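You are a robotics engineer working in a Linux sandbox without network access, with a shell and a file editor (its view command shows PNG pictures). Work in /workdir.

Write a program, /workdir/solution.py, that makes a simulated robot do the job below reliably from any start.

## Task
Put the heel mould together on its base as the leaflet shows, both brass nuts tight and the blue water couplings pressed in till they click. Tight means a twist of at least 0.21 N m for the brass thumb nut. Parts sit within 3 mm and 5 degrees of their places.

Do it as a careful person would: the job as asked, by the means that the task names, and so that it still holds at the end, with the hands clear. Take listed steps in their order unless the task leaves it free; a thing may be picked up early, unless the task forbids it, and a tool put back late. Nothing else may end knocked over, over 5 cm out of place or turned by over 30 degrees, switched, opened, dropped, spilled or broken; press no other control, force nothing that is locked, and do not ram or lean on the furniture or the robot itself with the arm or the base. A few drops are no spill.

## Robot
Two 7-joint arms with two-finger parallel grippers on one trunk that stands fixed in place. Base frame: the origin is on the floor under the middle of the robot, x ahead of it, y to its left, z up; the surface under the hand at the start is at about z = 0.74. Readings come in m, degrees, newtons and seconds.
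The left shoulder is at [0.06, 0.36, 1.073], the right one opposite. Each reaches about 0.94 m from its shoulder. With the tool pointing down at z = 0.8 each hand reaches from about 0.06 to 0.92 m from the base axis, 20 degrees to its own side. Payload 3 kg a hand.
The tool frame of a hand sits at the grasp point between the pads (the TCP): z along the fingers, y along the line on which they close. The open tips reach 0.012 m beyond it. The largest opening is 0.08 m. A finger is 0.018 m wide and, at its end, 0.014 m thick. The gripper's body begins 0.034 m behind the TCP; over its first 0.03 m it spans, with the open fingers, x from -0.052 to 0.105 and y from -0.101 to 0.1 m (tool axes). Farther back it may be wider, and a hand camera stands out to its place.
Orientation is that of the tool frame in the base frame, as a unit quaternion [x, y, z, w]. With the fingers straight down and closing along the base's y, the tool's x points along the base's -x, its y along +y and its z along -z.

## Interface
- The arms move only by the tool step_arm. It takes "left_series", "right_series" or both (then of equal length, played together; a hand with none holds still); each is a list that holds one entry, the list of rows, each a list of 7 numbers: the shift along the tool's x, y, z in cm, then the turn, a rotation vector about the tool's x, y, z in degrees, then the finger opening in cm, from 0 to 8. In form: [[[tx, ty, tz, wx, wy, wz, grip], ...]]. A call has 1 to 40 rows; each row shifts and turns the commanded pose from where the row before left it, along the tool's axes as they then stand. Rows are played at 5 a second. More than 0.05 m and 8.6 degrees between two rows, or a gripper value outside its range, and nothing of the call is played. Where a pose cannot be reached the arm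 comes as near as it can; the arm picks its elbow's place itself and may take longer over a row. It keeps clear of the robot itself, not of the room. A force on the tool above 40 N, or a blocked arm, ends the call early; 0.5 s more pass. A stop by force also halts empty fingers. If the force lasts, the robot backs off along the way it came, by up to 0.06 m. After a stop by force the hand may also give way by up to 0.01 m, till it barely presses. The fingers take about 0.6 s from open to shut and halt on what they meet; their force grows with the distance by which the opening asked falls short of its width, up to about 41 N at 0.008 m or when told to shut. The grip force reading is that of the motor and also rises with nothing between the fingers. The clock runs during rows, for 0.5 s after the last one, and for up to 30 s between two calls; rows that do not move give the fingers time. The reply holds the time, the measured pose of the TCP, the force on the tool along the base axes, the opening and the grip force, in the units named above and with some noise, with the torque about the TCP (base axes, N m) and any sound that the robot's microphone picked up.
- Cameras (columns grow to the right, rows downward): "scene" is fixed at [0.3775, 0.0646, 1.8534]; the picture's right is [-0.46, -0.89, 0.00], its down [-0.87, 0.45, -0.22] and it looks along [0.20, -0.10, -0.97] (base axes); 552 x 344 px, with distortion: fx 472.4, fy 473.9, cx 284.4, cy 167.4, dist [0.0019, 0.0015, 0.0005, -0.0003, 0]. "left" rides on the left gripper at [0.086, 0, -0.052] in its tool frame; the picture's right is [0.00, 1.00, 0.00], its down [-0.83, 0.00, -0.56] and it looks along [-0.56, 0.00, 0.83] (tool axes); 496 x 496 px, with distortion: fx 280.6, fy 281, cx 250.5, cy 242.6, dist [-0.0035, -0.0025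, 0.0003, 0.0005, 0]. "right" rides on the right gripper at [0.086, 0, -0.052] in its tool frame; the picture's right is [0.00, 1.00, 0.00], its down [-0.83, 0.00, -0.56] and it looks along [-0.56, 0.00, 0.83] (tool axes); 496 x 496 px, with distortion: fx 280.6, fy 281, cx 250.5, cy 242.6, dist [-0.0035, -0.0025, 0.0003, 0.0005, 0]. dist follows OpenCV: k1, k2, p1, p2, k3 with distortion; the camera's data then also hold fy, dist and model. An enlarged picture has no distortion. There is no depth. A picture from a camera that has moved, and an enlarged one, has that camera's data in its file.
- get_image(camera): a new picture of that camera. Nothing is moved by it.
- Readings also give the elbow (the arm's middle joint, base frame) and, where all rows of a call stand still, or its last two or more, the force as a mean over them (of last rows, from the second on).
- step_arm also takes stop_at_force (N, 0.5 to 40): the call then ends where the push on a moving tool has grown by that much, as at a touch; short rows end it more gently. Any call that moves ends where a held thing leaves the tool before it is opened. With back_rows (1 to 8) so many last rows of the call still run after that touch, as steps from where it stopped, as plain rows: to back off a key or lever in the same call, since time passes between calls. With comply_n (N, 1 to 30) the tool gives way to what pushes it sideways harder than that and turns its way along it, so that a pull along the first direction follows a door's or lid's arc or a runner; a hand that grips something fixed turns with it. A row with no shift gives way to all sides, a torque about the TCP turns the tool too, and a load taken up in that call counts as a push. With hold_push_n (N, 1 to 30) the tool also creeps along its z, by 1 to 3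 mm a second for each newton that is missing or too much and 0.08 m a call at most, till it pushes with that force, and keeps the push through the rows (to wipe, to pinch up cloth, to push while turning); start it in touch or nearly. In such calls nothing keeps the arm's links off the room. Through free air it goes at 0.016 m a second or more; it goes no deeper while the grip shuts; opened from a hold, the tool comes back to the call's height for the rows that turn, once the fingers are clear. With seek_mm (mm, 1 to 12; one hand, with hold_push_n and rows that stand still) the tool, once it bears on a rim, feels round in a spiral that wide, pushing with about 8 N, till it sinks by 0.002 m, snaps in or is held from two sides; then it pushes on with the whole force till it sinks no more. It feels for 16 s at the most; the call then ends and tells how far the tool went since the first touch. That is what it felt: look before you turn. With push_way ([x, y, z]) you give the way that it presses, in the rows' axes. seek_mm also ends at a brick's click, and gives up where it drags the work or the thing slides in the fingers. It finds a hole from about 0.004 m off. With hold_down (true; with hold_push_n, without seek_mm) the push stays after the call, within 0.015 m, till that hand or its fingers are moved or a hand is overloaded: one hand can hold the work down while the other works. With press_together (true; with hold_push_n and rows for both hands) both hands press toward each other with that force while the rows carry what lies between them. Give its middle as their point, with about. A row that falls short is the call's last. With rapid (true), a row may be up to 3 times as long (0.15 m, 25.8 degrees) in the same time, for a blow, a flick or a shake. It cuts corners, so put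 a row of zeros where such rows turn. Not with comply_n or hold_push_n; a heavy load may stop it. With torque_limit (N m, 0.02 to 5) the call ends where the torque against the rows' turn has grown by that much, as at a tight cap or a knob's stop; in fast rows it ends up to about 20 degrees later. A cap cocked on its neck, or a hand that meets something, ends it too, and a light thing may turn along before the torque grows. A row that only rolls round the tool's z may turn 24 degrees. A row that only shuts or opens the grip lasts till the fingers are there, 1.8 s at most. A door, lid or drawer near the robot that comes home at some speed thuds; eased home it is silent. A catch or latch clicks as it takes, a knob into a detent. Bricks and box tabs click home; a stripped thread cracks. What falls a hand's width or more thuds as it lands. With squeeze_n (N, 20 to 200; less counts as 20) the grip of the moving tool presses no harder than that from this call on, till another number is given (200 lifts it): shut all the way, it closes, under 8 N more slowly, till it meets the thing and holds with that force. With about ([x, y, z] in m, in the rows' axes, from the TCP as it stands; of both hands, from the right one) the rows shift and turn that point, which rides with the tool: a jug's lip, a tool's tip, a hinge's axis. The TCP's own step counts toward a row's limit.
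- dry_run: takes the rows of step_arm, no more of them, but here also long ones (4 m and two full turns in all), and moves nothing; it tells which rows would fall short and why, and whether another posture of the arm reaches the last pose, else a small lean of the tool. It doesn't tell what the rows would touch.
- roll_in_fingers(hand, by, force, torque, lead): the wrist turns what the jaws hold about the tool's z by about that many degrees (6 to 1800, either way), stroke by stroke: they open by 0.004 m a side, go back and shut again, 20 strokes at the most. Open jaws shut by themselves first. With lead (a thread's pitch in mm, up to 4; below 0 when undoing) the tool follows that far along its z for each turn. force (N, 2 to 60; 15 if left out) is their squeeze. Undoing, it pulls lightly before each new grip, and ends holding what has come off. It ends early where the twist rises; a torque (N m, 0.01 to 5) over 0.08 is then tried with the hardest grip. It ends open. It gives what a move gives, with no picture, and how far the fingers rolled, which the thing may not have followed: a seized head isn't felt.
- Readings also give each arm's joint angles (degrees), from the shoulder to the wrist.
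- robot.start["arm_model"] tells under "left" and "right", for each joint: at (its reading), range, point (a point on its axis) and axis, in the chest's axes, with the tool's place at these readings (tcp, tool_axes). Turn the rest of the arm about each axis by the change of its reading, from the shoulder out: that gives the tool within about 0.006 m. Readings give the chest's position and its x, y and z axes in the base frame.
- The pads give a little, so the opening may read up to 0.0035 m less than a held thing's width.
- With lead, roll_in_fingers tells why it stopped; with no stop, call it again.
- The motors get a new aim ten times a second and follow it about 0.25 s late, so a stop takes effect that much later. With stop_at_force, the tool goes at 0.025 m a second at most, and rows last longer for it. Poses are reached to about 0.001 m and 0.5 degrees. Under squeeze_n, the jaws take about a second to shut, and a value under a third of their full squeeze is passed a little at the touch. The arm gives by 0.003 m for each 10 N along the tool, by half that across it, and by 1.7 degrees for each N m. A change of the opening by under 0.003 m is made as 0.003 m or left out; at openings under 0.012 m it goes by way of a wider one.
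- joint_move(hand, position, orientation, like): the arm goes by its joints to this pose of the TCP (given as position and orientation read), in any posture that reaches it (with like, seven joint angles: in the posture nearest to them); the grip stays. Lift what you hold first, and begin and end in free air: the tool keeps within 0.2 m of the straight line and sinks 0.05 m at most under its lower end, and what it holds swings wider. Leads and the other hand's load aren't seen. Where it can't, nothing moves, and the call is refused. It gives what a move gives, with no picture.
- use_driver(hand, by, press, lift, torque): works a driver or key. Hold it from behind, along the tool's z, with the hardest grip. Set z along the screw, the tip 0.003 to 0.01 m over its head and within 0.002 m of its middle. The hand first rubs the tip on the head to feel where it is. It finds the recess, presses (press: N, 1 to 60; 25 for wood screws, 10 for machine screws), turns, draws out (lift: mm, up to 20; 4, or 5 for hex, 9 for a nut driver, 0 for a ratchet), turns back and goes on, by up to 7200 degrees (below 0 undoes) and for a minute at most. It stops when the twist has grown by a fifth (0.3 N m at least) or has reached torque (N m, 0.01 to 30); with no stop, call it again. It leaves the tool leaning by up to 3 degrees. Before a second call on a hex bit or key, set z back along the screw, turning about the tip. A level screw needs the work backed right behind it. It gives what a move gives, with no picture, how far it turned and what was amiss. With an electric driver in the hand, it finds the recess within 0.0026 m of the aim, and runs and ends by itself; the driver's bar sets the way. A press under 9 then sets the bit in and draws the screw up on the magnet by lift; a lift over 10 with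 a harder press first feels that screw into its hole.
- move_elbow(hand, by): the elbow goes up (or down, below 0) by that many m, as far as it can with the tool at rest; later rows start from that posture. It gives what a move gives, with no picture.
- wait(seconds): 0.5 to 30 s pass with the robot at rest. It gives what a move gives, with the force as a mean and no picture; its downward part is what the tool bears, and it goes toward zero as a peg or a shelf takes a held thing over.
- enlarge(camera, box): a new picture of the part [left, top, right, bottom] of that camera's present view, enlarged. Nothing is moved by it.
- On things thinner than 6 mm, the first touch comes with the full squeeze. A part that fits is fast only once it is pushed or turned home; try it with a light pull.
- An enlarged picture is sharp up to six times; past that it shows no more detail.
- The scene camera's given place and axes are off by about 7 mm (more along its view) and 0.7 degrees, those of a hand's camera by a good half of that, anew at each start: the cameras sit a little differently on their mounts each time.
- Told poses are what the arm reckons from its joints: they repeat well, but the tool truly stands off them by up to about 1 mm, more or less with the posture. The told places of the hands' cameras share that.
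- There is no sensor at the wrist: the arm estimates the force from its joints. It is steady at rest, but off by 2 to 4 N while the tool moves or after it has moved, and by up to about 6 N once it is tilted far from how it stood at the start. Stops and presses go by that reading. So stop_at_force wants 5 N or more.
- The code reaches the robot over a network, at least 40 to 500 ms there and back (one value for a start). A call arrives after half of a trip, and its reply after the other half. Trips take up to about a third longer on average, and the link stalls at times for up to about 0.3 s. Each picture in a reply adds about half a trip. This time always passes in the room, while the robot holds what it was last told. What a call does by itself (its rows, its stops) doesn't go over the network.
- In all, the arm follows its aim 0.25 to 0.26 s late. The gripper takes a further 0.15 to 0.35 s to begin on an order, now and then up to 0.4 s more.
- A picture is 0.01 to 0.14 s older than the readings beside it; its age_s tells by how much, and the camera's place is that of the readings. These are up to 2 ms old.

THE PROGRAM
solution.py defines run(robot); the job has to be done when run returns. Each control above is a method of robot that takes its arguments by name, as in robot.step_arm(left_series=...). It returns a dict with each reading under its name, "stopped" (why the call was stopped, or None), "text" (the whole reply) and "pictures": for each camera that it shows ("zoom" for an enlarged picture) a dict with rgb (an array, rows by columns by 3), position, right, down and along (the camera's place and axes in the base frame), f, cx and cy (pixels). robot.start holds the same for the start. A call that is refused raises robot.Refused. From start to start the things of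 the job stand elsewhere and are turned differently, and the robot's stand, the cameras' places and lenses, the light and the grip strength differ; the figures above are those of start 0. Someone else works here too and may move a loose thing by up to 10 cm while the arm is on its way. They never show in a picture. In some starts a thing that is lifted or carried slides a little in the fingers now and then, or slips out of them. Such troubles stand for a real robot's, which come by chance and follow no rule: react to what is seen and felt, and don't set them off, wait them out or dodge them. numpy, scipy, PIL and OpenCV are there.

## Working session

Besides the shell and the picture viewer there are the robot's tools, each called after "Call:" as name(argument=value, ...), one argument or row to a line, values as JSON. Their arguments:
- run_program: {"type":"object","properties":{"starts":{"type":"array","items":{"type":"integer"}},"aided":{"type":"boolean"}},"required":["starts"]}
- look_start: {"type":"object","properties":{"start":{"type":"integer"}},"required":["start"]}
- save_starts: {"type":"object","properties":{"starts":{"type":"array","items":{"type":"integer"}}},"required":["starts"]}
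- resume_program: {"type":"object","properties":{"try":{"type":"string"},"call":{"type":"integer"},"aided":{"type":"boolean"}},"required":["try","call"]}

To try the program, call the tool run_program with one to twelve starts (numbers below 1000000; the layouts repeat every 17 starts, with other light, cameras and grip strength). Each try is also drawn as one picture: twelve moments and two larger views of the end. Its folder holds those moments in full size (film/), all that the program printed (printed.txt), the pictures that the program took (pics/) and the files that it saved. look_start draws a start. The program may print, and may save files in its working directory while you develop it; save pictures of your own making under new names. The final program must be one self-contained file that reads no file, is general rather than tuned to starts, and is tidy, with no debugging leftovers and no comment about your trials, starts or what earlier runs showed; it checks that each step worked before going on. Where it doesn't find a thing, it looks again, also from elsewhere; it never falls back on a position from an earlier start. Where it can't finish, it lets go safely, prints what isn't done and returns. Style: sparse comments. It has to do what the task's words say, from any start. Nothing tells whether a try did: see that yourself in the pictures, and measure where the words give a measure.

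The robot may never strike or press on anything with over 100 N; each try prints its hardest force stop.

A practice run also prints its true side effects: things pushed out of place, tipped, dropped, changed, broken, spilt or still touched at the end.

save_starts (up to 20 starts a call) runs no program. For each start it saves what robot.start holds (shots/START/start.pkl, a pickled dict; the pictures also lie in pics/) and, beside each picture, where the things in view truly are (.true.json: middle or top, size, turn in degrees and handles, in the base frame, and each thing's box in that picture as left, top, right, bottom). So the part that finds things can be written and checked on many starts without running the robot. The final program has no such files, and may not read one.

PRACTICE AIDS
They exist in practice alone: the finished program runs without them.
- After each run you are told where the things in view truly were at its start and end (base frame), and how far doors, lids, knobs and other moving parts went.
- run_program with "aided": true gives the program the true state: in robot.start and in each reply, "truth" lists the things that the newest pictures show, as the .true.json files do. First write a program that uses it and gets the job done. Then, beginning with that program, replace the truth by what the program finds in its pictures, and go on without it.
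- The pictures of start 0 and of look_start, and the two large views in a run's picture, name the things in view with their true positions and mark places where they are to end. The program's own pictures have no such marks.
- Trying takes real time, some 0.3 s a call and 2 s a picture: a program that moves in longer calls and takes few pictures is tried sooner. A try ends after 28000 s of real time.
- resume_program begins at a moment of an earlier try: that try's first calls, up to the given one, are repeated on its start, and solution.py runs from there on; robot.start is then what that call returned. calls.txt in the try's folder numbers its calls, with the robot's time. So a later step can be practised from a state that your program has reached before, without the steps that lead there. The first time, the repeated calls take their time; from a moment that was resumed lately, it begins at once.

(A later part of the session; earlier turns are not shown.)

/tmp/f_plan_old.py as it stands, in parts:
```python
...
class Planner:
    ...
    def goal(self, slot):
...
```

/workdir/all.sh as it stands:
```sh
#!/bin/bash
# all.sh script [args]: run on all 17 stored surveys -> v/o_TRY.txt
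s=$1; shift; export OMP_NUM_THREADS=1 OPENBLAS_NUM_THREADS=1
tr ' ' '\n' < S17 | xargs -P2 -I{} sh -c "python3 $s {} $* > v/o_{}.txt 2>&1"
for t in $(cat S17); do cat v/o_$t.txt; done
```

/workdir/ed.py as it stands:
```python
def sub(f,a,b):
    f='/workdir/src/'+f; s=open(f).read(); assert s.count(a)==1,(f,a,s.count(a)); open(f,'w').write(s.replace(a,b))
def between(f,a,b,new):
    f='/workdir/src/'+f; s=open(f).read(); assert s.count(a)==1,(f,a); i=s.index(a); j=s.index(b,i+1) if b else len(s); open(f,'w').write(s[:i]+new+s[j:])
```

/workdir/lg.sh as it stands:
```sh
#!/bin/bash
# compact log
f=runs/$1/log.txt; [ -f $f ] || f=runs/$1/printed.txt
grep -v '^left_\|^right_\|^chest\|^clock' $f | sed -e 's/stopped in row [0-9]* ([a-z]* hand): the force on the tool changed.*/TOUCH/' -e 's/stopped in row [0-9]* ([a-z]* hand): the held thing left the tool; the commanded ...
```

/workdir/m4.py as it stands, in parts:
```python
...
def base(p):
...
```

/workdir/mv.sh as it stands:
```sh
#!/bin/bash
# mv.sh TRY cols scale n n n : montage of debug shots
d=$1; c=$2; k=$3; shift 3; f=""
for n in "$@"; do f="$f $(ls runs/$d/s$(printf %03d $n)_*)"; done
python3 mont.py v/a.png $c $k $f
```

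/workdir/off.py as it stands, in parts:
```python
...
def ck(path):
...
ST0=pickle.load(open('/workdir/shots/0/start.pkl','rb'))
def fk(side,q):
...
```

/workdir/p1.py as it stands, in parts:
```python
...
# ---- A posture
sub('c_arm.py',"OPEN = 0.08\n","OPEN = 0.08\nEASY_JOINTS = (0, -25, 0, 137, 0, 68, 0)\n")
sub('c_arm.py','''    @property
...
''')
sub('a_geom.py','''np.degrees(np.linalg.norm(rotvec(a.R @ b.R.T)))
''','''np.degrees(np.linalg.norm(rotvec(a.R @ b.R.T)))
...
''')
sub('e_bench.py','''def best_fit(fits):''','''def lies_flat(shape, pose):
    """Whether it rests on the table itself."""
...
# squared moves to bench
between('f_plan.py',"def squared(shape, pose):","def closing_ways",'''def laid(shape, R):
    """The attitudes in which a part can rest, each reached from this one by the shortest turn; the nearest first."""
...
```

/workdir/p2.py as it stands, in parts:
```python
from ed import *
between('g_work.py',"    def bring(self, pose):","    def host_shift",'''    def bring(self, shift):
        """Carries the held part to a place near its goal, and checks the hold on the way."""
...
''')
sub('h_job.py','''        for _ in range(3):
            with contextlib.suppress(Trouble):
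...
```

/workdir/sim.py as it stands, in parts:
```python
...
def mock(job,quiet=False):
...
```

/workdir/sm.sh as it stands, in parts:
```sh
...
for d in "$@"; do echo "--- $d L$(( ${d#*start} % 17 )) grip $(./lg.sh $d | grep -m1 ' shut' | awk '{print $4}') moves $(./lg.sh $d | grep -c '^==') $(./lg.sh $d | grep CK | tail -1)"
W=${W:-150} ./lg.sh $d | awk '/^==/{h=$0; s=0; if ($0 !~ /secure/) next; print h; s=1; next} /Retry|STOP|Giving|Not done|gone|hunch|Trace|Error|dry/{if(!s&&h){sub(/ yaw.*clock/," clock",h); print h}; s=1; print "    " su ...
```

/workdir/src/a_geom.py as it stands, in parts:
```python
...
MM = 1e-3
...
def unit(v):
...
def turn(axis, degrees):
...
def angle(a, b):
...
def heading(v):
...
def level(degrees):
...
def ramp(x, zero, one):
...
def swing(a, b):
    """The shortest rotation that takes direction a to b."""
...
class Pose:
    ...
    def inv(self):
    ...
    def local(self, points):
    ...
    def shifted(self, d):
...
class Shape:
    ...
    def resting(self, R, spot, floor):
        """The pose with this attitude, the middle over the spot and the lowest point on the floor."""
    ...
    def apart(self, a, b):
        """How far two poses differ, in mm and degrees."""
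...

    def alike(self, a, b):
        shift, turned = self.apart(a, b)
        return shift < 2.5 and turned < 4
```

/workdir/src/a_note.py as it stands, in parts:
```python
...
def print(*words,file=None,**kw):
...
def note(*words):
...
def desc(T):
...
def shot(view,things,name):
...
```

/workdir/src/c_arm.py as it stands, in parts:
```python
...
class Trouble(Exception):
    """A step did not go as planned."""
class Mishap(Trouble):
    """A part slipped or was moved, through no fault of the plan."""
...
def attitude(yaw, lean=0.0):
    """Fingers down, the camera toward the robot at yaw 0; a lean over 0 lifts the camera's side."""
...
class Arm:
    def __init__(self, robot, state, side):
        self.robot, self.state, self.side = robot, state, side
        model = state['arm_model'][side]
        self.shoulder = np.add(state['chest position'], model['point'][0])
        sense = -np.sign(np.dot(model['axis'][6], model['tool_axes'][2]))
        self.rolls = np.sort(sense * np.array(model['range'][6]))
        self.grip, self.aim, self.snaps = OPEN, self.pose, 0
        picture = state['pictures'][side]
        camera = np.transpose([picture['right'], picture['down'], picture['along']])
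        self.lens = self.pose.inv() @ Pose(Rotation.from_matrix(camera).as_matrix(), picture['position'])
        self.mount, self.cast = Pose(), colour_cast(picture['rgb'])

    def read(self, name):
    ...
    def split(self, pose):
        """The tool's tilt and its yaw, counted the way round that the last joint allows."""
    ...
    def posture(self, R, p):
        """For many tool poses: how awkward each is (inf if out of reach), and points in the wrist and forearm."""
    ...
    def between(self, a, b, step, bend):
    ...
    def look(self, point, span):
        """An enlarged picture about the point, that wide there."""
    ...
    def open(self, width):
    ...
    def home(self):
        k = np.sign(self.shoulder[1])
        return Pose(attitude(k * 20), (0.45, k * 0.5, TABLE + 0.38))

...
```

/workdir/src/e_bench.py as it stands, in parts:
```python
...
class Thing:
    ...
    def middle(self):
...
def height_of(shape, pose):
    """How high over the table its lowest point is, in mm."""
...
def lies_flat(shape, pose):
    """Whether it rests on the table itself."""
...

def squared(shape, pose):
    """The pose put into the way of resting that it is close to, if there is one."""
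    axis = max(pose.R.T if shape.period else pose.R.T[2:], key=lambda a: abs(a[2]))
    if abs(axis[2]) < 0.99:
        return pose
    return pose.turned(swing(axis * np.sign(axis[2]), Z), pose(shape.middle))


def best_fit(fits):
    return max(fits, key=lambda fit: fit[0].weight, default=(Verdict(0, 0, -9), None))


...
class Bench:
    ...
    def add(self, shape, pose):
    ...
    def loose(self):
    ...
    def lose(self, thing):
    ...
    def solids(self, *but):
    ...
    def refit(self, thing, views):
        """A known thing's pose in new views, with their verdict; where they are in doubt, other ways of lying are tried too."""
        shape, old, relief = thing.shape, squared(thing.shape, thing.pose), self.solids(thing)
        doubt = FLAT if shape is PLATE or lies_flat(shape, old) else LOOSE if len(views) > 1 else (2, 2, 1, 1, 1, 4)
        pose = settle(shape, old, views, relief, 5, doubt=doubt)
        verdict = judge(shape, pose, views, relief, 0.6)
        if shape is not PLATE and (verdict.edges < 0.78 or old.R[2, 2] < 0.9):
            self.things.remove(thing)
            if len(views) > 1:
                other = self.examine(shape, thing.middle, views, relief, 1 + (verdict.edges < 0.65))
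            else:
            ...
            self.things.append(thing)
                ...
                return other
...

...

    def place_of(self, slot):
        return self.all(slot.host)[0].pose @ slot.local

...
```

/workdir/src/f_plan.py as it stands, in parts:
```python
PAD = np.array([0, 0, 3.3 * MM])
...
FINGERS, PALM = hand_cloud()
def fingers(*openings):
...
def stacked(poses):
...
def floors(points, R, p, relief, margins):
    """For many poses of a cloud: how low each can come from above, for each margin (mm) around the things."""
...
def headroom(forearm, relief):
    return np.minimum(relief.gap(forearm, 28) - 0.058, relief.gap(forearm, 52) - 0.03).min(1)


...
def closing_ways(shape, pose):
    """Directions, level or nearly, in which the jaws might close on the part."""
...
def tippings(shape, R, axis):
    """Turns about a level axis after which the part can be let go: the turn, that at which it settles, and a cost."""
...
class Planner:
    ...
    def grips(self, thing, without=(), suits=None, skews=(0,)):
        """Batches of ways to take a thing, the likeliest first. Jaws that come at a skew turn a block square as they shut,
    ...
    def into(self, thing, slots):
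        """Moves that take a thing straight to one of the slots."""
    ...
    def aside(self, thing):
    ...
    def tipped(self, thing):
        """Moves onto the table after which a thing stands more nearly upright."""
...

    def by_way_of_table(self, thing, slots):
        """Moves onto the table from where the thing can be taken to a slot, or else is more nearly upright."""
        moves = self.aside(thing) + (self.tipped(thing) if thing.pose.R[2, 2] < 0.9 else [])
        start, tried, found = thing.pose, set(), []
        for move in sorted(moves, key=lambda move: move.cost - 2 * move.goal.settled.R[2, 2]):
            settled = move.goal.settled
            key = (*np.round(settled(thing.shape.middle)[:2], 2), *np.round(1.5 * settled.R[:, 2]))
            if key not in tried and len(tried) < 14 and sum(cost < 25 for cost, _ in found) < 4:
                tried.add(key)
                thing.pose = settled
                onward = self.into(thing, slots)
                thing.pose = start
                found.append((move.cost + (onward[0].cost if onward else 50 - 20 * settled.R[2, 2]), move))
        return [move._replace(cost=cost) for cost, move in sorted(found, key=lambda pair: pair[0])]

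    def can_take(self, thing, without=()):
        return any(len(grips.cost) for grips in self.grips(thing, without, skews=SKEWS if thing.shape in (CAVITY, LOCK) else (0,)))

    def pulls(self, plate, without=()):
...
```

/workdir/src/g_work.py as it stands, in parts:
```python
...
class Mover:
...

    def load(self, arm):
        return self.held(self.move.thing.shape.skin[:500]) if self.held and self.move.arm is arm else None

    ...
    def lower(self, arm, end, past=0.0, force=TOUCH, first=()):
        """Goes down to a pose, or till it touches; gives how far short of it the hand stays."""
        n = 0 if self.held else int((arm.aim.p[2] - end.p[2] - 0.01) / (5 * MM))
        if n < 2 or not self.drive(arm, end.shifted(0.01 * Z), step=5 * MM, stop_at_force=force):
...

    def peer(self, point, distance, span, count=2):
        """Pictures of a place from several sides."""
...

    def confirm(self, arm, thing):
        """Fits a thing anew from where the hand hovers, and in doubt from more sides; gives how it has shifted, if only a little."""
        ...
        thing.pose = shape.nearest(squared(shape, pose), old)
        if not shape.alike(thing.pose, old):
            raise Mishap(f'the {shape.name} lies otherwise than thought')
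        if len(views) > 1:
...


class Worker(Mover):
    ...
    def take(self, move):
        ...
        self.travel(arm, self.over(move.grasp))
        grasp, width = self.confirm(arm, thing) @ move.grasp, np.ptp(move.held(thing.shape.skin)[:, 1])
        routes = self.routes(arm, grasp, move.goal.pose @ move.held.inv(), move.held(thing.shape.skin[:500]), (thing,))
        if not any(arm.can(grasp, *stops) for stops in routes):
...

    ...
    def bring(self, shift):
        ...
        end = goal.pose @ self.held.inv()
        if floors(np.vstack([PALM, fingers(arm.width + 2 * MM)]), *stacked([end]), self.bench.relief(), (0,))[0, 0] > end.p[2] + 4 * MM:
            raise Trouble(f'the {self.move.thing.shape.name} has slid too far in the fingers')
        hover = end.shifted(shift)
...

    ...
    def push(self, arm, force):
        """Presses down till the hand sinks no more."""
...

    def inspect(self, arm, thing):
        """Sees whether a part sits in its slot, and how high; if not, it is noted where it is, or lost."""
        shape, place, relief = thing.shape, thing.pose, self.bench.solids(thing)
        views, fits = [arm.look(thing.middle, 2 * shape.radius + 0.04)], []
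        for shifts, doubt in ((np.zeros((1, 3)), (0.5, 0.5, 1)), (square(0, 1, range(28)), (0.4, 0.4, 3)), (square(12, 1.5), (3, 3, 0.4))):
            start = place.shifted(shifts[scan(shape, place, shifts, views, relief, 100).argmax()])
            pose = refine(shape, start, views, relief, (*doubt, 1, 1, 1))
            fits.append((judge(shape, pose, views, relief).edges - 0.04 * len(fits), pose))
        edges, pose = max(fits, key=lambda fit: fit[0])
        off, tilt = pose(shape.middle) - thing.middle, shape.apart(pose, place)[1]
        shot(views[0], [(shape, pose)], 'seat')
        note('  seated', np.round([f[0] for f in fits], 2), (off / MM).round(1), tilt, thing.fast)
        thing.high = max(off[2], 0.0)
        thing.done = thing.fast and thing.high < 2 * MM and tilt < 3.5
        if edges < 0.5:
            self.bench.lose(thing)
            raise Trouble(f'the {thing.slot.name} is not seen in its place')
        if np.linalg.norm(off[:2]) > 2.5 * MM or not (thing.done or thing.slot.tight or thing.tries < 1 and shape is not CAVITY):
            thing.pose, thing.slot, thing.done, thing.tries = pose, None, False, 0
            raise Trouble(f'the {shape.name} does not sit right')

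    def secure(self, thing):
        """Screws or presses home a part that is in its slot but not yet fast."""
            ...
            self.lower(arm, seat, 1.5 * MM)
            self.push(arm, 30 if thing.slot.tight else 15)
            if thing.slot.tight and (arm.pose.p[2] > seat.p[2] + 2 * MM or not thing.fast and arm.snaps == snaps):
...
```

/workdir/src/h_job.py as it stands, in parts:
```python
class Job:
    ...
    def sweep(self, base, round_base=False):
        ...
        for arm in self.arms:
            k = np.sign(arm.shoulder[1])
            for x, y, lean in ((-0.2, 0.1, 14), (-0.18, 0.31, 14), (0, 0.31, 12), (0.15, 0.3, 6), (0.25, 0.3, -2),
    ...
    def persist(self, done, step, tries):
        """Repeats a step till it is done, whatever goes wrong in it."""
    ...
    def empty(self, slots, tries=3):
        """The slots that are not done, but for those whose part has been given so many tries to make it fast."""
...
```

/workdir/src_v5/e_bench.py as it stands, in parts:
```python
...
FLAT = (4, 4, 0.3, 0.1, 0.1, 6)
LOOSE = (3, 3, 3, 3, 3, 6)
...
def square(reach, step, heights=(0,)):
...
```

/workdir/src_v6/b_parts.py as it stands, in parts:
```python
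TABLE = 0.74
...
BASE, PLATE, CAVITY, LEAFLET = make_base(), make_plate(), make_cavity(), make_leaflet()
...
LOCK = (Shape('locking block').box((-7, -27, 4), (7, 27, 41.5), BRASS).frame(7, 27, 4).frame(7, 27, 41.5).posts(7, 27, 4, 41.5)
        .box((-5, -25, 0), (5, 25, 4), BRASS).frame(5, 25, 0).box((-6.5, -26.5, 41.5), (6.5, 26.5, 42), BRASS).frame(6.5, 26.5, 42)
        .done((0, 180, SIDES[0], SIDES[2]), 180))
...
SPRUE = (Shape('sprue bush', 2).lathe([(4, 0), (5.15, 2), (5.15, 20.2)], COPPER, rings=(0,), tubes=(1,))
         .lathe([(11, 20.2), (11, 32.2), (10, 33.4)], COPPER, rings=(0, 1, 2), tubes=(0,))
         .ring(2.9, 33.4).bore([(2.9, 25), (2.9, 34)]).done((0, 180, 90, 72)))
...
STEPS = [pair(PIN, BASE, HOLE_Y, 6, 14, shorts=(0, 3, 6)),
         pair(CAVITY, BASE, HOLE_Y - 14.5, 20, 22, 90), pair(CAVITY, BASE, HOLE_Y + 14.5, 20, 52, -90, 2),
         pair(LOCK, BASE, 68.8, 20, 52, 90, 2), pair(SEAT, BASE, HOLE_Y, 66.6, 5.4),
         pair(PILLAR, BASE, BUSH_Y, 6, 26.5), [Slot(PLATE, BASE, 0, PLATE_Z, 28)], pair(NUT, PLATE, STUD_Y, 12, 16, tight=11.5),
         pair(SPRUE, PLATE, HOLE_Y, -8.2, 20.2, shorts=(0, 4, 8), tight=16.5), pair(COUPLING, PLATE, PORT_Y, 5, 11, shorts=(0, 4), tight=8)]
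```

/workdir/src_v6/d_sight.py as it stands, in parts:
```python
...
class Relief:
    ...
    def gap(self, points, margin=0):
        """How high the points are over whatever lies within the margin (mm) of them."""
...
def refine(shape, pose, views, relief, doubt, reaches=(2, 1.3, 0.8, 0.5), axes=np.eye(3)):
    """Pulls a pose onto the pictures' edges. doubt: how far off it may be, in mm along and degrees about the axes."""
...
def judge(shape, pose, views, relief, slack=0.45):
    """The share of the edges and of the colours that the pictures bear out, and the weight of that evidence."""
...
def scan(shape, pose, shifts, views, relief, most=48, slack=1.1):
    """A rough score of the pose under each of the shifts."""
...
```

View /workdir/v/a.png

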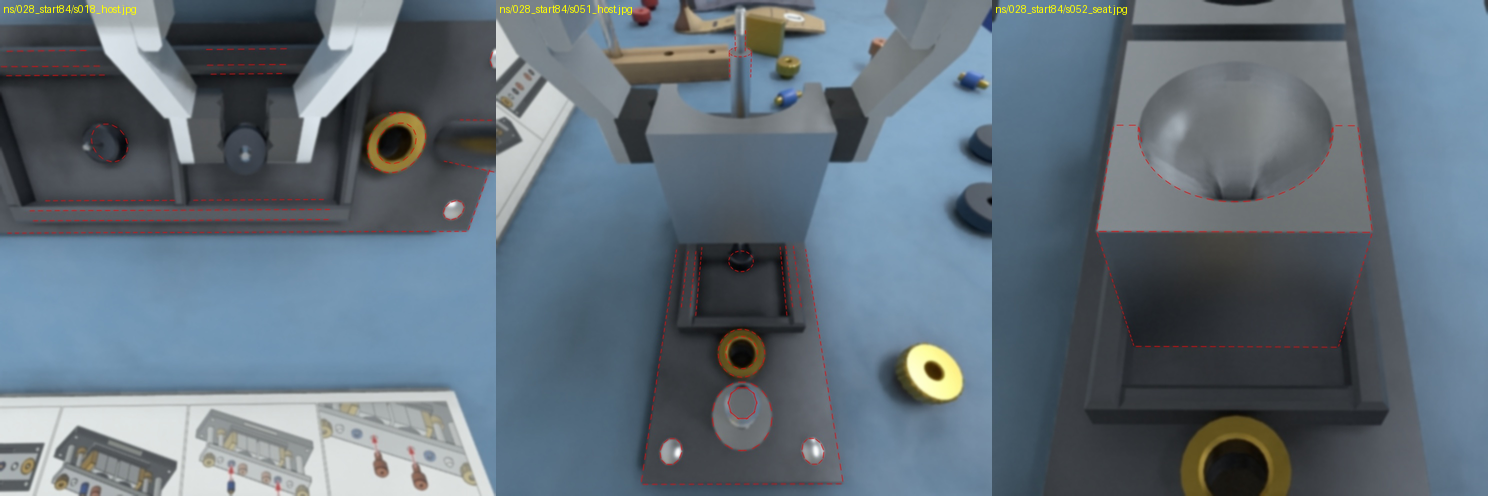

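```bash
cd /workdir && for t in 80 81 84; do echo "-- $t"; W=125 ./lg.sh 028_start$t | awk '/^== sprue.*to sprue|^== secure sprue/{p=1} /^== water/{p=0} p' | grep -v '^CK\|confirm\|in hand\|host\|shut' | sed 's/hardest press.*//; s/stops so far.*//; s/ yaw.*clock//' | awk '!/lower.*None/' | head -${N:-26}; done
```

```text
-- 80
== sprue bush [0.812 -0.437 0.757] to sprue bush at +32 mm right 0.14 1412
 lower [0.1 0.2 13.3] [0.3 0.1 1.5] TOUCH
 push -7.8 [-4.2 -0.4 19.8] None 
 push -0.4 [-6.1 -1.8 23.7] None 
 s076 seated [0.34 0.66 0.51] [0.9 -0.1 7.3] 1.55 True
== secure sprue bush at +32 mm 7.34 0
 lower [0.9 0.3 5.6] [0.7 -1.1 0.1] TOUCH
 push -6.6 [-10.3 -8.2 27.3] None 
 push 0.0 [-11. -8.6 29.7] None 
 STOP stopped in row 2 (right hand): the force on the tool passed its limit at 40 N (the readings are from after the stop); t
Retrying: the right hand was stopped in row 2 (right hand): the force on the tool passed its limit at 40 N (the readings are 
== secure sprue bush at +32 mm 7.34 1
 push -0.1 [-9.9 -7.9 30.6] None 
 s077 seated [0.89 0.84 0.82] [0.9 0.1 0.4] 0.76 True
== sprue bush [0.583 0.032 0.756] to sprue bush at -32 mm right 2.01 149
 elbow right 23.06
 elbow now 4.99 [0.1 -0.3 0.2]
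 lower [0.2 0.6 14.6] [0.5 0.6 -0.2] TOUCH
 push -9.3 [-1.7 0.9 19.6] None 
 push -5.9 [-4. -0.4 20.6] None 
 push -2.0 [-4.8 0. 23.5] None 
 push -0.7 [-5.7 -2.1 25.4] None 
 s082 seated [0.73 0.67 0.69] [0.9 0.4 2. ] 0.34 True
-- 81
== sprue bush [0.459 0.331 0.757] to sprue bush at -32 mm left 1.89 1356
 lower [0.9 -0.4 13. ] [1.4 -3.2 -0.4] TOUCH
 push -6.9 [-4.7 -0.1 20.9] None 
 push -3.2 [-2. 0. 23.] None 
 push -0.9 [-1.9 -0.3 23.9] None 
 push -0.6 [-1.7 -0.5 23.9] None 
 s072 seated [0.4 0.66 0.56] [0.5 0.1 7.9] 0.44 True
== secure sprue bush at -32 mm 7.87 0
 lower [-0.1 0.3 7.1] [-0.7 -2.4 0.9] TOUCH
 push -0.7 [-11.9 4.9 29.5] None 
 push -0.5 [-12.2 5. 29.7] None 
 STOP stopped in row 8 (left hand): the force on the tool passed its limit at 45 N (the readings are from after the stop); th
 lower [0.7 1. -0.4] [-2.1 -1.7 5.9] stopped in row 8 (left hand): the force on the tool passed its limit at 45 N (the readin
 s073 seated [0.92 0.88 0.83] [0.4 0.4 -0.2] 0.2 True
== sprue bush [0.524 -0.065 0.757] to [0.452 -0.076 0.758] right 8.78 
 elbow right 36.48
 elbow now 10.12 [0.5 0.5 0.7]
 lower [-0.2 -0.6 -0.2] [-0.3 -1. 0.3] TOUCH
== sprue bush [0.45 -0.066 0.749] to sprue bush at +32 mm right 3.74 1
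 elbow right 52.47
 elbow now 35.57 [-0.4 -0.3 0.7]
 lower [0.3 0. 8.8] [0.4 -1.3 -2.6] TOUCH
 push -5.1 [-6.1 -2.4 20.1] None 
 push -4.7 [-4.1 -2.5 23.5] None 
 push -0.1 [-4.1 -2.5 24.5] None 
 s080 seated [0.46 0.65 0.47] [0.4 -0.2 3. ] 0.57 True
-- 84
== sprue bush [0.603 0.325 0.756] to sprue bush at +32 mm left 0.54 1499
 lower [0.8 -0.4 13.3] [1.6 -2.5 0. ] TOUCH
 push -4.5 [-4.1 2.4 22.7] None 
 push -0.3 [-4.4 2.5 24.1] None 
 s098 seated [0.31 0.84 0.4 ] [-0.1 -0.1 9.1] 0.98 True
== secure sprue bush at +32 mm 9.06 0
 lower [0.9 0.2 8.9] [0.6 -0.9 0.3] TOUCH
 push -0.5 [-7.5 5.1 29.9] None 
 STOP stopped in row 10 (left hand): the force on the tool passed its limit at 44 N (the readings are from after the stop); t
 lower [2.9 1.4 -0.3] [4.4 2.6 4.5] stopped in row 10 (left hand): the force on the tool passed its limit at 44 N (the readin
 s099 seated [0.92 0.88 0.84] [-0. -0.1 -0. ] 0.24 True
== sprue bush [0.504 -0.237 0.757] to sprue bush at -32 mm right 1.6 15
 lower [0.4 1.1 10.5] [1.3 -0.2 1.2] TOUCH
 push -11.1 [-0.8 0.4 15.7] None 
 push -0.2 [-4.5 -2.4 24.6] None 
 s103 seated [0.93 0.89 0.85] [-0.4 0.2 -0.3] 0.15 True
```

```bash
cd /workdir && W=135 ./lg.sh 028_start79 | awk '/clock 1817.8/{p=1} p' | grep -v '^CK' | sed 's/hardest press.*//; s/stops so far.*//' | head -40; python3 - <<'E'
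import numpy as np,glob
exec(open('off.py').read())
class R: start=ST0
job=Job(R); A={a.side:a for a in job.arms}; out=[]
for f in glob.glob('runs/02[68]*/arm.txt'):
    for l in open(f):
        w=l.split(); v=np.array(w[1:],float); p,Rm=v[:3],Rotation.from_rotvec(v[3:6]).as_matrix(); q=v[9:16]; a=A[w[0]]
        c,pts=a.posture(Rm[None],p[None]); b=unit(pts[0,1]-pts[0,0])*np.sign(a.shoulder[1]); o=pts[0,0]-a.shoulder
        out.append((angle(b,np.cross(o,Z)),q[4],q[5],v[7],'028' in f))
o=np.array(out)
for lo,hi in ((0,30),(30,50),(50,70),(70,90),(90,110),(110,140),(140,181)):
    s=o[(o[:,0]>=lo)&(o[:,0]<hi)]
    if len(s): print(lo,len(s),'|q5|',np.percentile(abs(s[:,1]),(5,50,95)).round(),'q6',np.percentile(s[:,2],(0,5,50)).round(),'bend',np.percentile(s[:,3],(0,5,50)).round())
E
```

```text
0 1960 |q5| [ 1. 13. 59.] q6 [ 4. 29. 59.] bend [ 4. 28. 53.]
30 32 |q5| [ 9. 38. 72.] q6 [14. 22. 39.] bend [16. 20. 37.]
50 22 |q5| [ 9. 49. 87.] q6 [ 6.  8. 28.] bend [13. 14. 36.]
70 11 |q5| [ 33.  81. 109.] q6 [-25. -13.  29.] bend [14. 15. 31.]
90 23 |q5| [ 12.  82. 132.] q6 [-26. -20.   2.] bend [14. 21. 34.]
110 25 |q5| [ 16. 110. 137.] q6 [-32. -32.   8.] bend [24. 25. 32.]
140 7 |q5| [ 16. 148. 164.] q6 [-3. -2. 18.] bend [ 1.  1. 13.]
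```

```bash
cd /workdir && W=220 ./lg.sh 028_start79 | awk '/clock 1817.8/{p=1} p' | grep -v '^CK' | sed 's/hardest press.*//; s/stops so far.*//' | cut -c1-150 | head -40; W=220 ./lg.sh 028_start79 | awk '/clock 377.1/{p=1} /clock 408/{p=0} p' | cut -c1-150; grep -h '^== .*lean -\?[56][05] z [0-9.]* clock' runs/02[68]*/log.txt | sed 's/.*to \(.*\) at.*mm/\1/; s/.* to \[.*\]/table/; s/ [0-9.]* yaw.*>//; s/ z .*//' | sort | uniq -c | sort -rn | head -20
```

```text
== water coupling [0.45 0.002 0.749] to water coupling at +64 mm left 3.92 yaw -149 lean 35 z 16.3 > yaw -75 lean -55 z 116.7 clock 1817.8
 elbow left 27.09
 elbow now 18.11 [-0.8 -1.8 1.2]
 s097 confirm 0.92 0.97 10.39 0.56 0.34
 lower [0.5 -0. -0.7] [-1.9 -2.6 2.2] None 
 shut 15.8 17.0 35.1
 elbow left 63.18
 elbow now 16.52 [-0.2 -0.8 0.7]
 s098 in hand 0.9 1 [0.8 0.2 -0.3] [0.1 -0.1 -0.1]
 s099 host 0.75 [1.3 -0.2 0.1]
 lower [-0.1 0.1 -0.4] [1.2 0.4 -0.3] None 
 lower [0.1 0.7 1.7] [1.1 0.3 0.4] TOUCH
 HEARD heard: snap 1866.0
 push -4.4 [-3.1 2.5 24.2] None heard: snap
 push 0.0 [-3.1 2.4 26.4] None 
 s100 seated [0.49 0.57 0.63] [0.4 5.5 0.9] 0.52 True
Retrying: the water coupling does not sit right
== water coupling [0.635 0.024 0.847] to water coupling at +64 mm left 0.34 yaw -75 lean 0 z 116.4 > yaw -60 lean -0 z 115.5 clock 1876.2
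 s101 confirm 0.86 0.97 9.5 6.05 0.23
 s102 confirm again 0.85 0.98 9.37 5.97 0.09
Retrying: the water coupling lies otherwise than thought
== secure water coupling at +64 mm 0.86 0
 lower [-0. -0.6 1.5] [-2.9 1.4 6.2] None 
 push -0.6 [-7.4 4.1 28.9] None 
 push -0.1 [-10.1 5.3 29.5] None 
 s103 seated [0.77 0.71 0.72] [0.5 -0.4 -1.1] 0.74 True
The mould is assembled.
== core pin [0.7 0.021 0.746] to [0.383 -0.284 0.748] left 13.44 yaw 2 lean 0 z 16.0 > yaw 2 lean 0 z 17.9 clock 377.1
 s014 confirm 0.88 0.94 8.41 3.71 0.44
Retrying: the core pin lies otherwise than thought
CK ck_388.3.pkl real 444
== core pin [0.703 0.022 0.746] to [0.375 -0.318 0.748] left 13.71 yaw -178 lean 0 z 15.9 > yaw -28 lean -0 z 17.9 clock 388.3
 s015 confirm 0.9 0.97 8.88 4.02 0.45
Retrying: the core pin lies otherwise than thought
CK ck_397.9.pkl real 453
== core pin [0.699 0.021 0.746] to [0.383 -0.284 0.748] left 13.94 yaw 2 lean 0 z 16.0 > yaw 2 lean 0 z 17.9 clock 397.9
 s016 confirm 0.87 0.92 8.24 3.88 0.25
Retrying: the core pin lies otherwise than thought
CK ck_408.9.pkl real 463
      7 water coupling left yaw -60 lean -55
      6 water coupling right yaw 60 lean -55
      4 water coupling left yaw -75 lean -55
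      3 water coupling right yaw 75 lean -55
      2 water coupling right yaw 45 lean -55
      1 water coupling left yaw -75 lean -50
      1 water coupling left yaw -60 lean -60
      1 water coupling left yaw -120 lean -60
      1 table right yaw -46 lean 55
      1 table right yaw -45 lean 55
      1 table left yaw 30 lean 50
      1 table left yaw 15 lean 50
      1 table left yaw -4 lean 60
      1 sprue bush right yaw 60 lean -60
      1 sprue bush left yaw -60 lean -60
      1 guide pillar left yaw -45 lean -60
      1 core pin left yaw 180 lean 60
      1 core pin left yaw -180 lean 60
```

```bash
cd /workdir && ./mv.sh 028_start79 3 0.5 100 101 103
```

```text
(no output)
```

View /workdir/v/a.png

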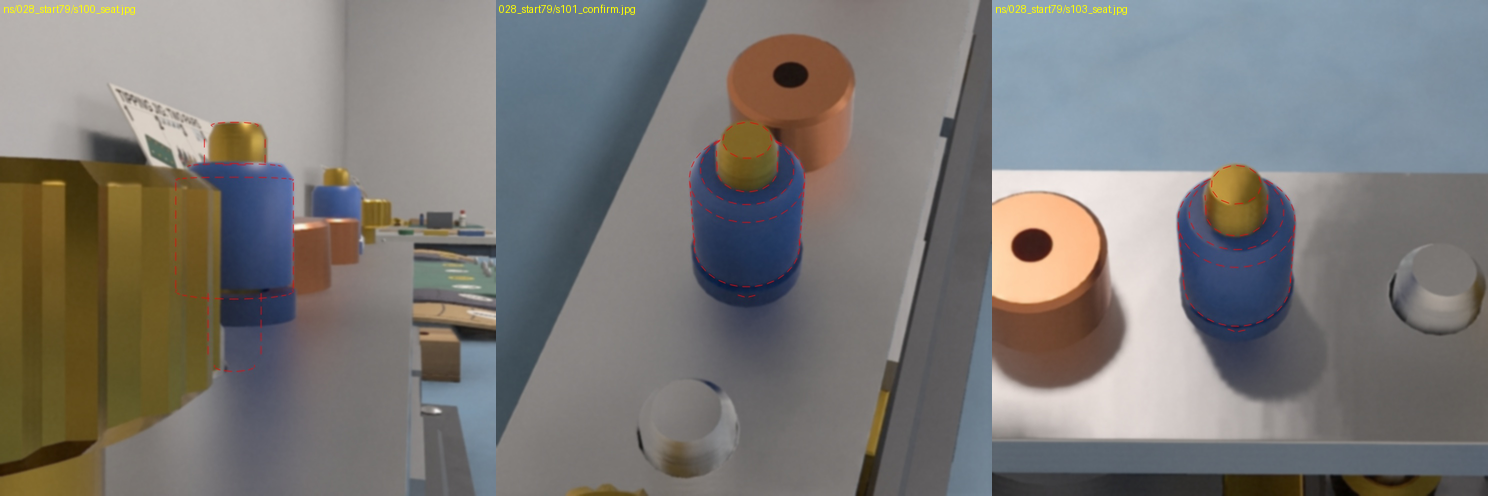

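```bash
cd /workdir && cat > p3.py <<'E'
from ed import *
sub('c_arm.py','''        cost = 1.5 * ramp(span, 0.68, 0.716) + ramp(span, 0.36, 0.27) + ramp(bend, 30, 12) + 1.5 * ramp(roll, -40, -12) + \\
            ramp(near, 0.42, 0.3) + 2 * ramp(-p[:, 1] * np.sign(self.shoulder[1]), 0, 0.3)
        cost[(span > 0.716) | (span < 0.27) | (bend < 12) | (bend > 150) | (roll > -12) | (near < 0.3)] = np.inf
        self.dbg = span, bend, roll
        bulge = unit(np.cross(z, forearm)) * np.sign(self.shoulder[1])
        return cost, self.shoulder + np.stack([wrist - a * forearm + b * bulge for a in (0, 0.08, 0.16) for b in (0, 0.075)], 1)
''','''        twist = np.degrees(np.arccos(np.clip((np.cross(back, z) * np.cross(out, up)).sum(1), -1, 1)))
        cost = (1.5 * ramp(span, 0.68, 0.716) + ramp(span, 0.36, 0.27) + ramp(bend, 30, 12) + 1.5 * ramp(roll, -40, -12)
                + 4 * ramp(twist, 55, 110) + ramp(near, 0.42, 0.3) + 2 * ramp(-p[:, 1] * self.sign, 0, 0.3))
        cost[(span > 0.716) | (span < 0.27) | (bend < 12) | (bend > 150) | (roll > -12) | (twist > 130) | (near < 0.3)] = np.inf
        self.dbg = span, bend, roll
        return cost, self.limb(self.shoulder + wrist, forearm, np.cross(back, z))

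    def limb(self, wrist, along, hinge):
        return np.stack([wrist - a * along + b * self.sign * hinge for a in (0, 0.08, 0.16) for b in (0, 0.075)], -2)

    @property
    def forearm(self):
        """Those points as they stand now, by the joints' readings."""
        bend, roll = self.read('joint angles')[5:]
        back, z = self.pose.R @ level(self.sense * roll), self.pose.R[:, 2]
        return self.limb(self.pose.p - 0.207 * z + 0.088 * back, turn(np.cross(back, z), bend) @ z, np.cross(back, z))
''')
sub('c_arm.py','''        sense = -np.sign(np.dot(model['axis'][6], model['tool_axes'][2]))
        self.rolls = np.sort(sense * np.array(model['range'][6]))
''','''        self.sign, self.sense = np.sign(self.shoulder[1]), -np.sign(np.dot(model['axis'][6], model['tool_axes'][2]))
        self.rolls = np.sort(self.sense * np.array(model['range'][6]))
''')
sub('c_arm.py','''        k = np.sign(self.shoulder[1])
        return Pose(attitude(k * 20), (0.45, k * 0.5, TABLE + 0.38))''','''        return Pose(attitude(self.sign * 20), (0.45, self.sign * 0.5, TABLE + 0.38))''')
sub('h_job.py',"k = np.sign(arm.shoulder[1])","k = arm.sign")
sub('f_plan.py',"relief.gap(forearm, 52) - 0.03).min(1)","relief.gap(forearm, 52) - 0.03).min(-1)")
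sub('g_work.py','''        n = 0 if self.held else''','''        if headroom(arm.forearm + end.p - arm.pose.p, self.bench.relief()) < -8 * MM:
            raise Trouble(f'there is no room for the {arm.side} forearm')
        n = 0 if self.held else''')
sub('g_work.py','''        if not shape.alike(thing.pose, old):
            raise Mishap(f'the {shape.name} lies otherwise than thought')''','''        if not shape.alike(thing.pose, old, leeway):
            raise Mishap(f'the {shape.name} lies otherwise than thought')''')
sub('g_work.py',"def confirm(self, arm, thing):","def confirm(self, arm, thing, leeway=1):")
sub('a_geom.py','''    def alike(self, a, b):
        shift, turned = self.apart(a, b)
        return shift < 2.5 and turned < 4''','''    def alike(self, a, b, leeway=1):
        shift, turned = self.apart(a, b)
        return shift < 2.5 * leeway and turned < 4 * leeway''')
sub('g_work.py','''        grasp, width = self.confirm(arm, thing) @ move.grasp, np.ptp(move.held(thing.shape.skin)[:, 1])
''','''        grasp, width = self.confirm(arm, thing, 2.4) @ move.grasp, np.ptp(move.held(thing.shape.skin)[:, 1])
        if np.linalg.norm(grasp.p - move.grasp.p) > 2.5 * MM and self.intrusion(grasp, move.opening, thing) > 0:
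            raise Mishap(f'the {thing.shape.name} lies too near something else')
''')
sub('g_work.py','''        if floors(np.vstack([PALM, fingers(arm.width + 2 * MM)]), *stacked([end]), self.bench.relief(), (0,))[0, 0] > end.p[2] + 4 * MM:
''','''        if self.intrusion(end, arm.width + 2 * MM) > 4 * MM:
''')
sub('g_work.py','''    def load(self, arm):''','''    def intrusion(self, pose, opening, *but):
        """How far short of the pose the hand would be stopped, coming from above."""
        return floors(np.vstack([PALM, fingers(opening)]), *stacked([pose]), self.bench.relief(*but), (0,))[0, 0] - pose.p[2]

    def load(self, arm):''')
sub('e_bench.py','''        doubt = FLAT if shape is PLATE or lies_flat(shape, old) else LOOSE if len(views) > 1 else (2, 2, 1, 1, 1, 4)
''','''        doubt = FLAT if shape is PLATE or lies_flat(shape, old) else LOOSE if len(views) > 1 else (2, 2, 1, 1, 1, 4)
''')
between('e_bench.py',"def squared(","def best_fit",'''def squared(shape, pose):
    """The pose put into the way of resting that it is close to, if there is one, and onto the table if it is that low."""
    axis = max(pose.R.T if shape.period else pose.R.T[2:], key=lambda a: abs(a[2]))
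    if abs(axis[2]) > 0.99:
        pose = pose.turned(swing(axis * np.sign(axis[2]), Z), pose(shape.middle))
    return shape.resting(pose.R, pose(shape.middle), TABLE) if height_of(shape, pose) < 1.5 else pose


''')
sub('e_bench.py','''    def place_of(self, slot):''','''    def seating(self, thing, views):
        """The pose of a part that should be in its slot, but may sit high or aside; with the share of its edges seen."""
        shape, relief, fits = thing.shape, self.solids(thing), []
        for shifts, doubt in ((np.zeros((1, 3)), (0.5, 0.5, 1)), (square(0, 1, range(28)), (0.4, 0.4, 3)), (square(12, 1.5), (3, 3, 0.4))):
            start = thing.pose.shifted(shifts[scan(shape, thing.pose, shifts, views, relief, 100).argmax()])
            pose = refine(shape, start, views, relief, (*doubt, 1, 1, 1))
            fits.append((judge(shape, pose, views, relief).edges - 0.04 * len(fits), pose))
        shot(views[-1], [(shape, max(fits, key=lambda fit: fit[0])[1])], 'seat')
        note('  seated', np.round([f[0] for f in fits], 2), ((max(fits, key=lambda fit: fit[0])[1](shape.middle) - thing.middle) / MM).round(1), thing.fast)
        return max(fits, key=lambda fit: fit[0])

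    def place_of(self, slot):''')
between('g_work.py',"    def inspect(self","    def secure",'''    def inspect(self, arm, thing):
        """Sees whether a part sits in its slot, and how high; if not, it is noted where it is, or lost."""
        shape, span = thing.shape, 2 * thing.shape.radius + 0.04
        views = [arm.look(thing.middle, span)]
        edges, pose = self.bench.seating(thing, views)
        if edges < 0.6 or not shape.alike(pose.shifted((thing.pose.p - pose.p) * Z * bool(thing.slot.tight)), thing.pose, 0.8):
            views += self.peer(thing.middle, 0.15 + shape.radius, span)
            edges, pose = self.bench.seating(thing, views)
        off, tilt = pose(shape.middle) - thing.middle, shape.apart(pose, thing.pose)[1]
        thing.high = max(off[2], 0.0)
        thing.done = thing.fast and thing.high < (1.2 if shape is SPRUE and not thing.tries else 2) * MM and tilt < 3.5
        if edges < 0.48:
            self.bench.lose(thing)
            raise Trouble(f'the {thing.slot.name} is not seen in its place')
        if np.linalg.norm(off[:2]) > 2.5 * MM or not (thing.done or thing.slot.tight or thing.tries < 1 and shape is not CAVITY):
            thing.pose, thing.slot, thing.done, thing.tries = pose, None, False, 0
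            raise Trouble(f'the {shape.name} does not sit right')

''')
sub('g_work.py',"self.push(arm, 30 if thing.slot.tight else 15)","self.push(arm, 28 if thing.slot.tight else 15)")
between('f_plan.py',"    def by_way_of_table","    def can_take",'''    def by_way_of_table(self, thing, slots):
        """Moves onto the table from where the thing can be taken to a slot, or else is more nearly upright or has more room."""
        start, found = thing.pose, []
        for moves in self.aside(thing), self.tipped(thing) if start.R[2, 2] < 0.9 else []:
            tried, good = set(), 0
            for move in sorted(moves, key=lambda move: move.cost - 2 * move.goal.settled.R[2, 2]):
                settled = move.goal.settled
                key = (*np.round(settled(thing.shape.middle)[:2], 2), *np.round(1.5 * settled.R[:, 2]))
                if key not in tried and len(tried) < 8 and good < 3:
                    tried.add(key)
                    thing.pose = settled
                    onward = self.into(thing, slots)
                    thing.pose, good = start, good + bool(onward)
                    if onward or settled.R[2, 2] > start.R[2, 2] + 0.4 or thing.shape.apart(settled, start)[0] > 60:
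                        found.append(move._replace(cost=move.cost + (onward[0].cost if onward else 50 - 20 * settled.R[2, 2])))
        return sorted(found, key=lambda move: move.cost)

''')
E
python3 p3.py && cat > k2.py <<'E'
import numpy as np,glob
exec(open('off.py').read())
class R: start=ST0
job=Job(R); A={a.side:a for a in job.arms}; err=[]
for f in glob.glob('runs/028*/arm.txt'):
    for l in open(f):
        w=l.split(); v=np.array(w[1:],float); p,Rm=v[:3],Rotation.from_rotvec(v[3:6]).as_matrix(); q=v[9:16]; a=A[w[0]]
        a.state[a.side+'_position']=p; a.state[a.side+'_orientation']=Rotation.from_matrix(Rm).as_quat(); a.state[a.side+'_joint angles']=q
        T,ax=fk(a.side,q); F=a.forearm; c,pts=a.posture(Rm[None],p[None])
        err.append((np.linalg.norm(F[0]-ax[4][0]),min(angle(F[0]-F[2],ax[4][1]),angle(F[2]-F[0],ax[4][1])),np.linalg.norm(F-pts[0],axis=1).max(),c[0]==np.inf))
print(np.percentile(err,(50,90,99,100),axis=0).round(3),np.mean(err,0))
E
python3 k2.py; cat > sim2.py <<'E'
"every shape in every way of resting, dropped near the base or out on the table, at its own step"
exec(open('sim.py').read().split("if __name__")[0])
tr=sys.argv[1]; rng=np.random.default_rng(int(tr.split('start')[1])); names=sys.argv[2:]
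job=mock(ck(tr+'/ck_0.0.pkl'),True); W=job.bench; job.persist(job.plate_is_near,job.fetch_plate,25); print('--- L',int(tr.split('start')[1])%17)
def snap(): return [(t,t.pose,t.slot,t.done) for t in W.things]
def back(s):
    W.things[:]=[x[0] for x in s]; W.mirages.clear(); W.leads.clear()
    for t,a,b,c in s: t.pose,t.slot,t.done=a,b,c
while job.step():
    step=job.step(); sh=step[0].shape
    if sh is not PLATE and len(job.empty(step))==1 and (not names or sh.name.split()[0] in names):
        s=snap()
        for k,rest in enumerate(sh.rests):
            if sh is CAVITY and step is not STEPS[2] and k>0: continue
            for t in [t for t in W.loose() if t.shape is sh][1:]: W.things.remove(t)
            t=[t for t in W.loose() if t.shape is sh][0]
            for _ in range(500):
                spot=W.base.pose((rng.uniform(-.22,.16),rng.uniform(-.3,.3),0)); P=sh.resting(turn(Z,rng.uniform(0,360))@rest,spot,TABLE)
                if W.relief(t).gap(P(sh.skin[:200]),4).min()>-1e-3: break
            t.pose=P; job.n=0; n0=len(job.log); t0=time.time(); where=W.base.pose.local(t.middle)[:2].round(2)
            try:
                job.n=32; job.persist(lambda: not job.empty(step),job.fill,10); res='ok'
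            except Halt as e: res='FAIL '+str(e)[:30]
            L=job.log[n0:]
            if res!='ok' or len(L)>3 or time.time()-t0>40: print(sh.name,'rest',k,where,res,len(L),f'{time.time()-t0:.0f}s',flush=True); [print('     ',l) for l in L[:4]]
            back(s)
    job.n=0; job.persist(lambda n=len(job.empty(step)): len(job.empty(step))<n,job.fill,12)
print('done')
E
export OMP_NUM_THREADS=1 OPENBLAS_NUM_THREADS=1; (timeout 560 python3 sim2.py 025_start68 > v/a.txt 2>&1 & timeout 560 python3 sim2.py 025_start67 > v/b.txt 2>&1; wait); cat v/a.txt v/b.txt | cut -c1-170
```

```text
[[0.001 0.076 0.018 0.   ]
 [0.001 0.14  0.06  0.   ]
 [0.001 0.19  0.184 0.   ]
 [0.002 0.213 0.281 1.   ]] [0.00071686 0.08134915 0.02796478 0.00784753]
--- L 0
locking block rest 2 [0.02 0.21] FAIL loop 9 31s
      locking block [0.656 0.22 ] 89 > ([0.51, -0.02], 89) l 53.4 yaw 53 lean 0 z 16.0 op49 > yaw -7 lean 0 z 16.0 2s
      locking block [0.514 0.002] 89 > ([0.47, 0.03], 89) l 53.5 yaw -7 lean 8 z 14.5 op49 > yaw -22 lean 8 z 14.5 3s
      locking block [0.476 0.05 ] 89 > ([0.51, -0.02], 89) l 53.6 yaw -22 lean 8 z 14.5 op49 > yaw -7 lean 8 z 14.5 4s
      locking block [0.514 0.002] 89 > ([0.47, 0.03], 89) l 53.5 yaw -7 lean 8 z 14.5 op49 > yaw -22 lean 8 z 14.5 3s
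done
--- L 16
done
```

```bash
cd /workdir && cat > t5.py <<'E'
exec(open('sim.py').read().split("if __name__")[0])
job=ck('028_start85/ck_1268.1.pkl'); W=job.bench; P=job.planner
t=[t for t in W.loose() if t.shape is LOCK][0]; pose=squared(LOCK,t.pose); print(pose.R.round(2))
for way in closing_ways(LOCK,pose):
    if 0<=heading(way)+1<180: print(way.round(2),way@pose.R[:,2],[(a,r,round(c,1),round((turn(way,r)@pose.R)[2,2],2)) for a,r,c in tippings(LOCK,pose.R,way)])
L=collections.defaultdict(set)
for g in P.grips(t):
    for R,p in zip(g.R,g.p): L[round(g.opening,3)].add(round(np.degrees(np.arcsin(R[2,0]))))
print({k:sorted(v) for k,v in L.items()})
m=P.tipped(t); print(len(m),[(round(x.cost,1),desc(x.grasp),desc(x.goal.pose@x.held.inv())) for x in m[:3]])
E
python3 t5.py
```

```text
[[ 0.   -0.01  1.  ]
 [ 0.    1.    0.01]
 [-1.    0.    0.  ]]
[-0.01  1.    0.  ] -1.1099510633182685e-16 [(np.int64(-90), np.int64(-90), np.float64(0.0), np.float64(1.0)), (np.int64(90), np.int64(90), np.float64(0.0), np.float64(-1.0)), (np.int64(82), np.int64(90), np.float64(0.7), np.float64(-1.0))]
[1.   0.01 0.  ] 0.999999999999999 [(np.int64(-90), np.int64(-90), np.float64(0.0), np.float64(0.0)), (np.int64(90), np.int64(90), np.float64(0.0), np.float64(0.0))]
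{0.061: [-25, -20, -15, -8, 0, 8, 15, 20, 25, 30, 35, 40, 43, 46, 50]}
0 []
```

```bash
cd /workdir && cat >> t5.py <<'E'
L=collections.defaultdict(list)
for g in P.grips(t):
    for R,p in zip(g.R,g.p):
        h=Pose(R,p).inv()@g.pose
        L[g.arm.side,round(np.degrees(np.arcsin(R[2,0]))),round(R[1,1]),round(-h.R[2,2],2)].append(g.pose.local(p+R@PAD)[2]*1e3)
for k in sorted(L):
    if k[1]>=40: print(k,np.round([min(L[k]),max(L[k])]))
print([(x.shape.name,x.middle.round(2)) for x in W.things if np.linalg.norm(x.middle-t.middle)<.16])
E
python3 t5.py | tail -n +8
```

```text
('left', 40, -1, np.float64(-0.64)) [ 7. 43.]
('left', 43, -1, np.float64(-0.68)) [ 7. 43.]
('left', 46, -1, np.float64(-0.72)) [ 7. 43.]
('left', 50, -1, np.float64(-0.77)) [ 7. 43.]
('right', 40, -1, np.float64(-0.64)) [ 7. 43.]
('right', 43, -1, np.float64(-0.68)) [ 7. 43.]
('right', 46, -1, np.float64(-0.72)) [ 7. 43.]
('right', 50, -1, np.float64(-0.77)) [ 7. 43.]
[('base', array([0.63, 0.  , 0.8 ])), ('seat core', array([ 0.53, -0.12,  0.75])), ('thumb nut', array([ 0.43, -0.03,  0.75])), ('thumb nut', array([0.42, 0.13, 0.75])), ('sprue bush', array([0.55, 0.11, 0.76])), ('water coupling', array([0.51, 0.16, 0.75])), ('core pin', array([ 0.63, -0.03,  0.76])), ('core pin', array([0.63, 0.04, 0.76])), ('cavity block', array([ 0.63, -0.01,  0.79])), ('cavity block', array([0.63, 0.02, 0.79])), ('cavity block', array([ 0.63, -0.04,  0.79])), ('cavity block', array([0.63, 0.05, 0.79])), ('locking block', array([ 0.63, -0.06,  0.78])), ('locking block', array([0.51, 0.  , 0.75]))]
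```

```bash
cd /workdir && cat > p4.py <<'E'
from ed import *
between('f_plan.py',"    def by_way_of_table","    def can_take",'''    def by_way_of_table(self, thing, slots):
        """Moves onto the table from where the thing can be taken to a slot, or else is more nearly upright or can be tipped so."""
        start, found, lying = thing.pose, [], thing.pose.R[2, 2] < 0.9
        for moves in self.tipped(thing) if lying else [], self.aside(thing):
            tried, good = set(), 0
            for move in sorted(moves, key=lambda move: move.cost - 2 * move.goal.settled.R[2, 2]):
                settled = move.goal.settled
                key = (*np.round(settled(thing.shape.middle)[:2], 2), *np.round(1.5 * settled.R[:, 2]))
                if key not in tried and len(tried) < (8 if found else 20) and good < 3:
                    tried.add(key)
                    thing.pose = settled
                    onward = self.into(thing, slots)
                    if onward or settled.R[2, 2] > start.R[2, 2] + 0.4 or lying and not found and self.tipped(thing):
                        found.append(move._replace(cost=move.cost + (onward[0].cost if onward else 50 - 20 * settled.R[2, 2])))
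                    thing.pose, good = start, good + bool(onward)
        return sorted(found, key=lambda move: move.cost)

''')
E
python3 p4.py; export OMP_NUM_THREADS=1 OPENBLAS_NUM_THREADS=1; (./all.sh sim2.py > v/all2.txt 2>&1 &) ; sleep 570; cat v/o_*.txt | head -0; for t in $(cat S17); do [ v/o_$t.txt -nt p4.py ] && cat v/o_$t.txt; done | cut -c1-170
```

```text
--- L 0
done
--- L 1
done
--- L 2
seat core rest 1 [ 0.14 -0.07] ok 4 18s
      seat core [0.872 0.033] 180 > ([0.44, -0.06], 180) l 75.1 yaw -180 lean 35 z 19.0 op55 > yaw 0 lean 35 z 19.0 2s
      seat core [ 0.444 -0.064] 180 > ([0.45, -0.06], 90) r 57.3 yaw 135 lean -30 z 16.2 op55 > yaw 0 lean 60 z 28.9 5s
      seat core [ 0.444 -0.064] 90 > ([0.45, -0.07], 14) r 5.6 yaw 0 lean -8 z 31.7 op55 > yaw -19 lean 51 z 21.8 11s
      seat core [ 0.444 -0.064] 14 > t -32 mm l 1.5 yaw 151 lean 0 z 24.0 op55 > yaw 35 lean -4 z 86.3 0s
sprue bush rest 1 [ 0.12 -0.03] ok 4 28s
      sprue bush [0.858 0.072] 180 > ([0.44, 0.15], 180) l 73.3 yaw -180 lean 20 z 15.8 op29 > yaw 0 lean 20 z 15.8 11s
      sprue bush [0.442 0.146] 180 > ([0.46, -0.06], 90) l 13.0 yaw -180 lean -20 z 15.8 op29 > yaw 0 lean 50 z 16.5 10s
      sprue bush [ 0.444 -0.064] 90 > ([0.44, -0.07], 15) r 8.2 yaw -180 lean 50 z 17.1 op29 > yaw 119 lean -35 z 25.4 6s
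      sprue bush [ 0.444 -0.064] 15 > t +32 mm l 1.3 yaw -45 lean 0 z 33.4 op29 > yaw 55 lean 0 z 108.9 1s
Retrying: no grip is found on the sprue bush
sprue bush rest 2 [ 0.1  -0.11] FAIL SEARCH sprue bush[array([ 0.83 0 1s
done
--- L 3
done
```

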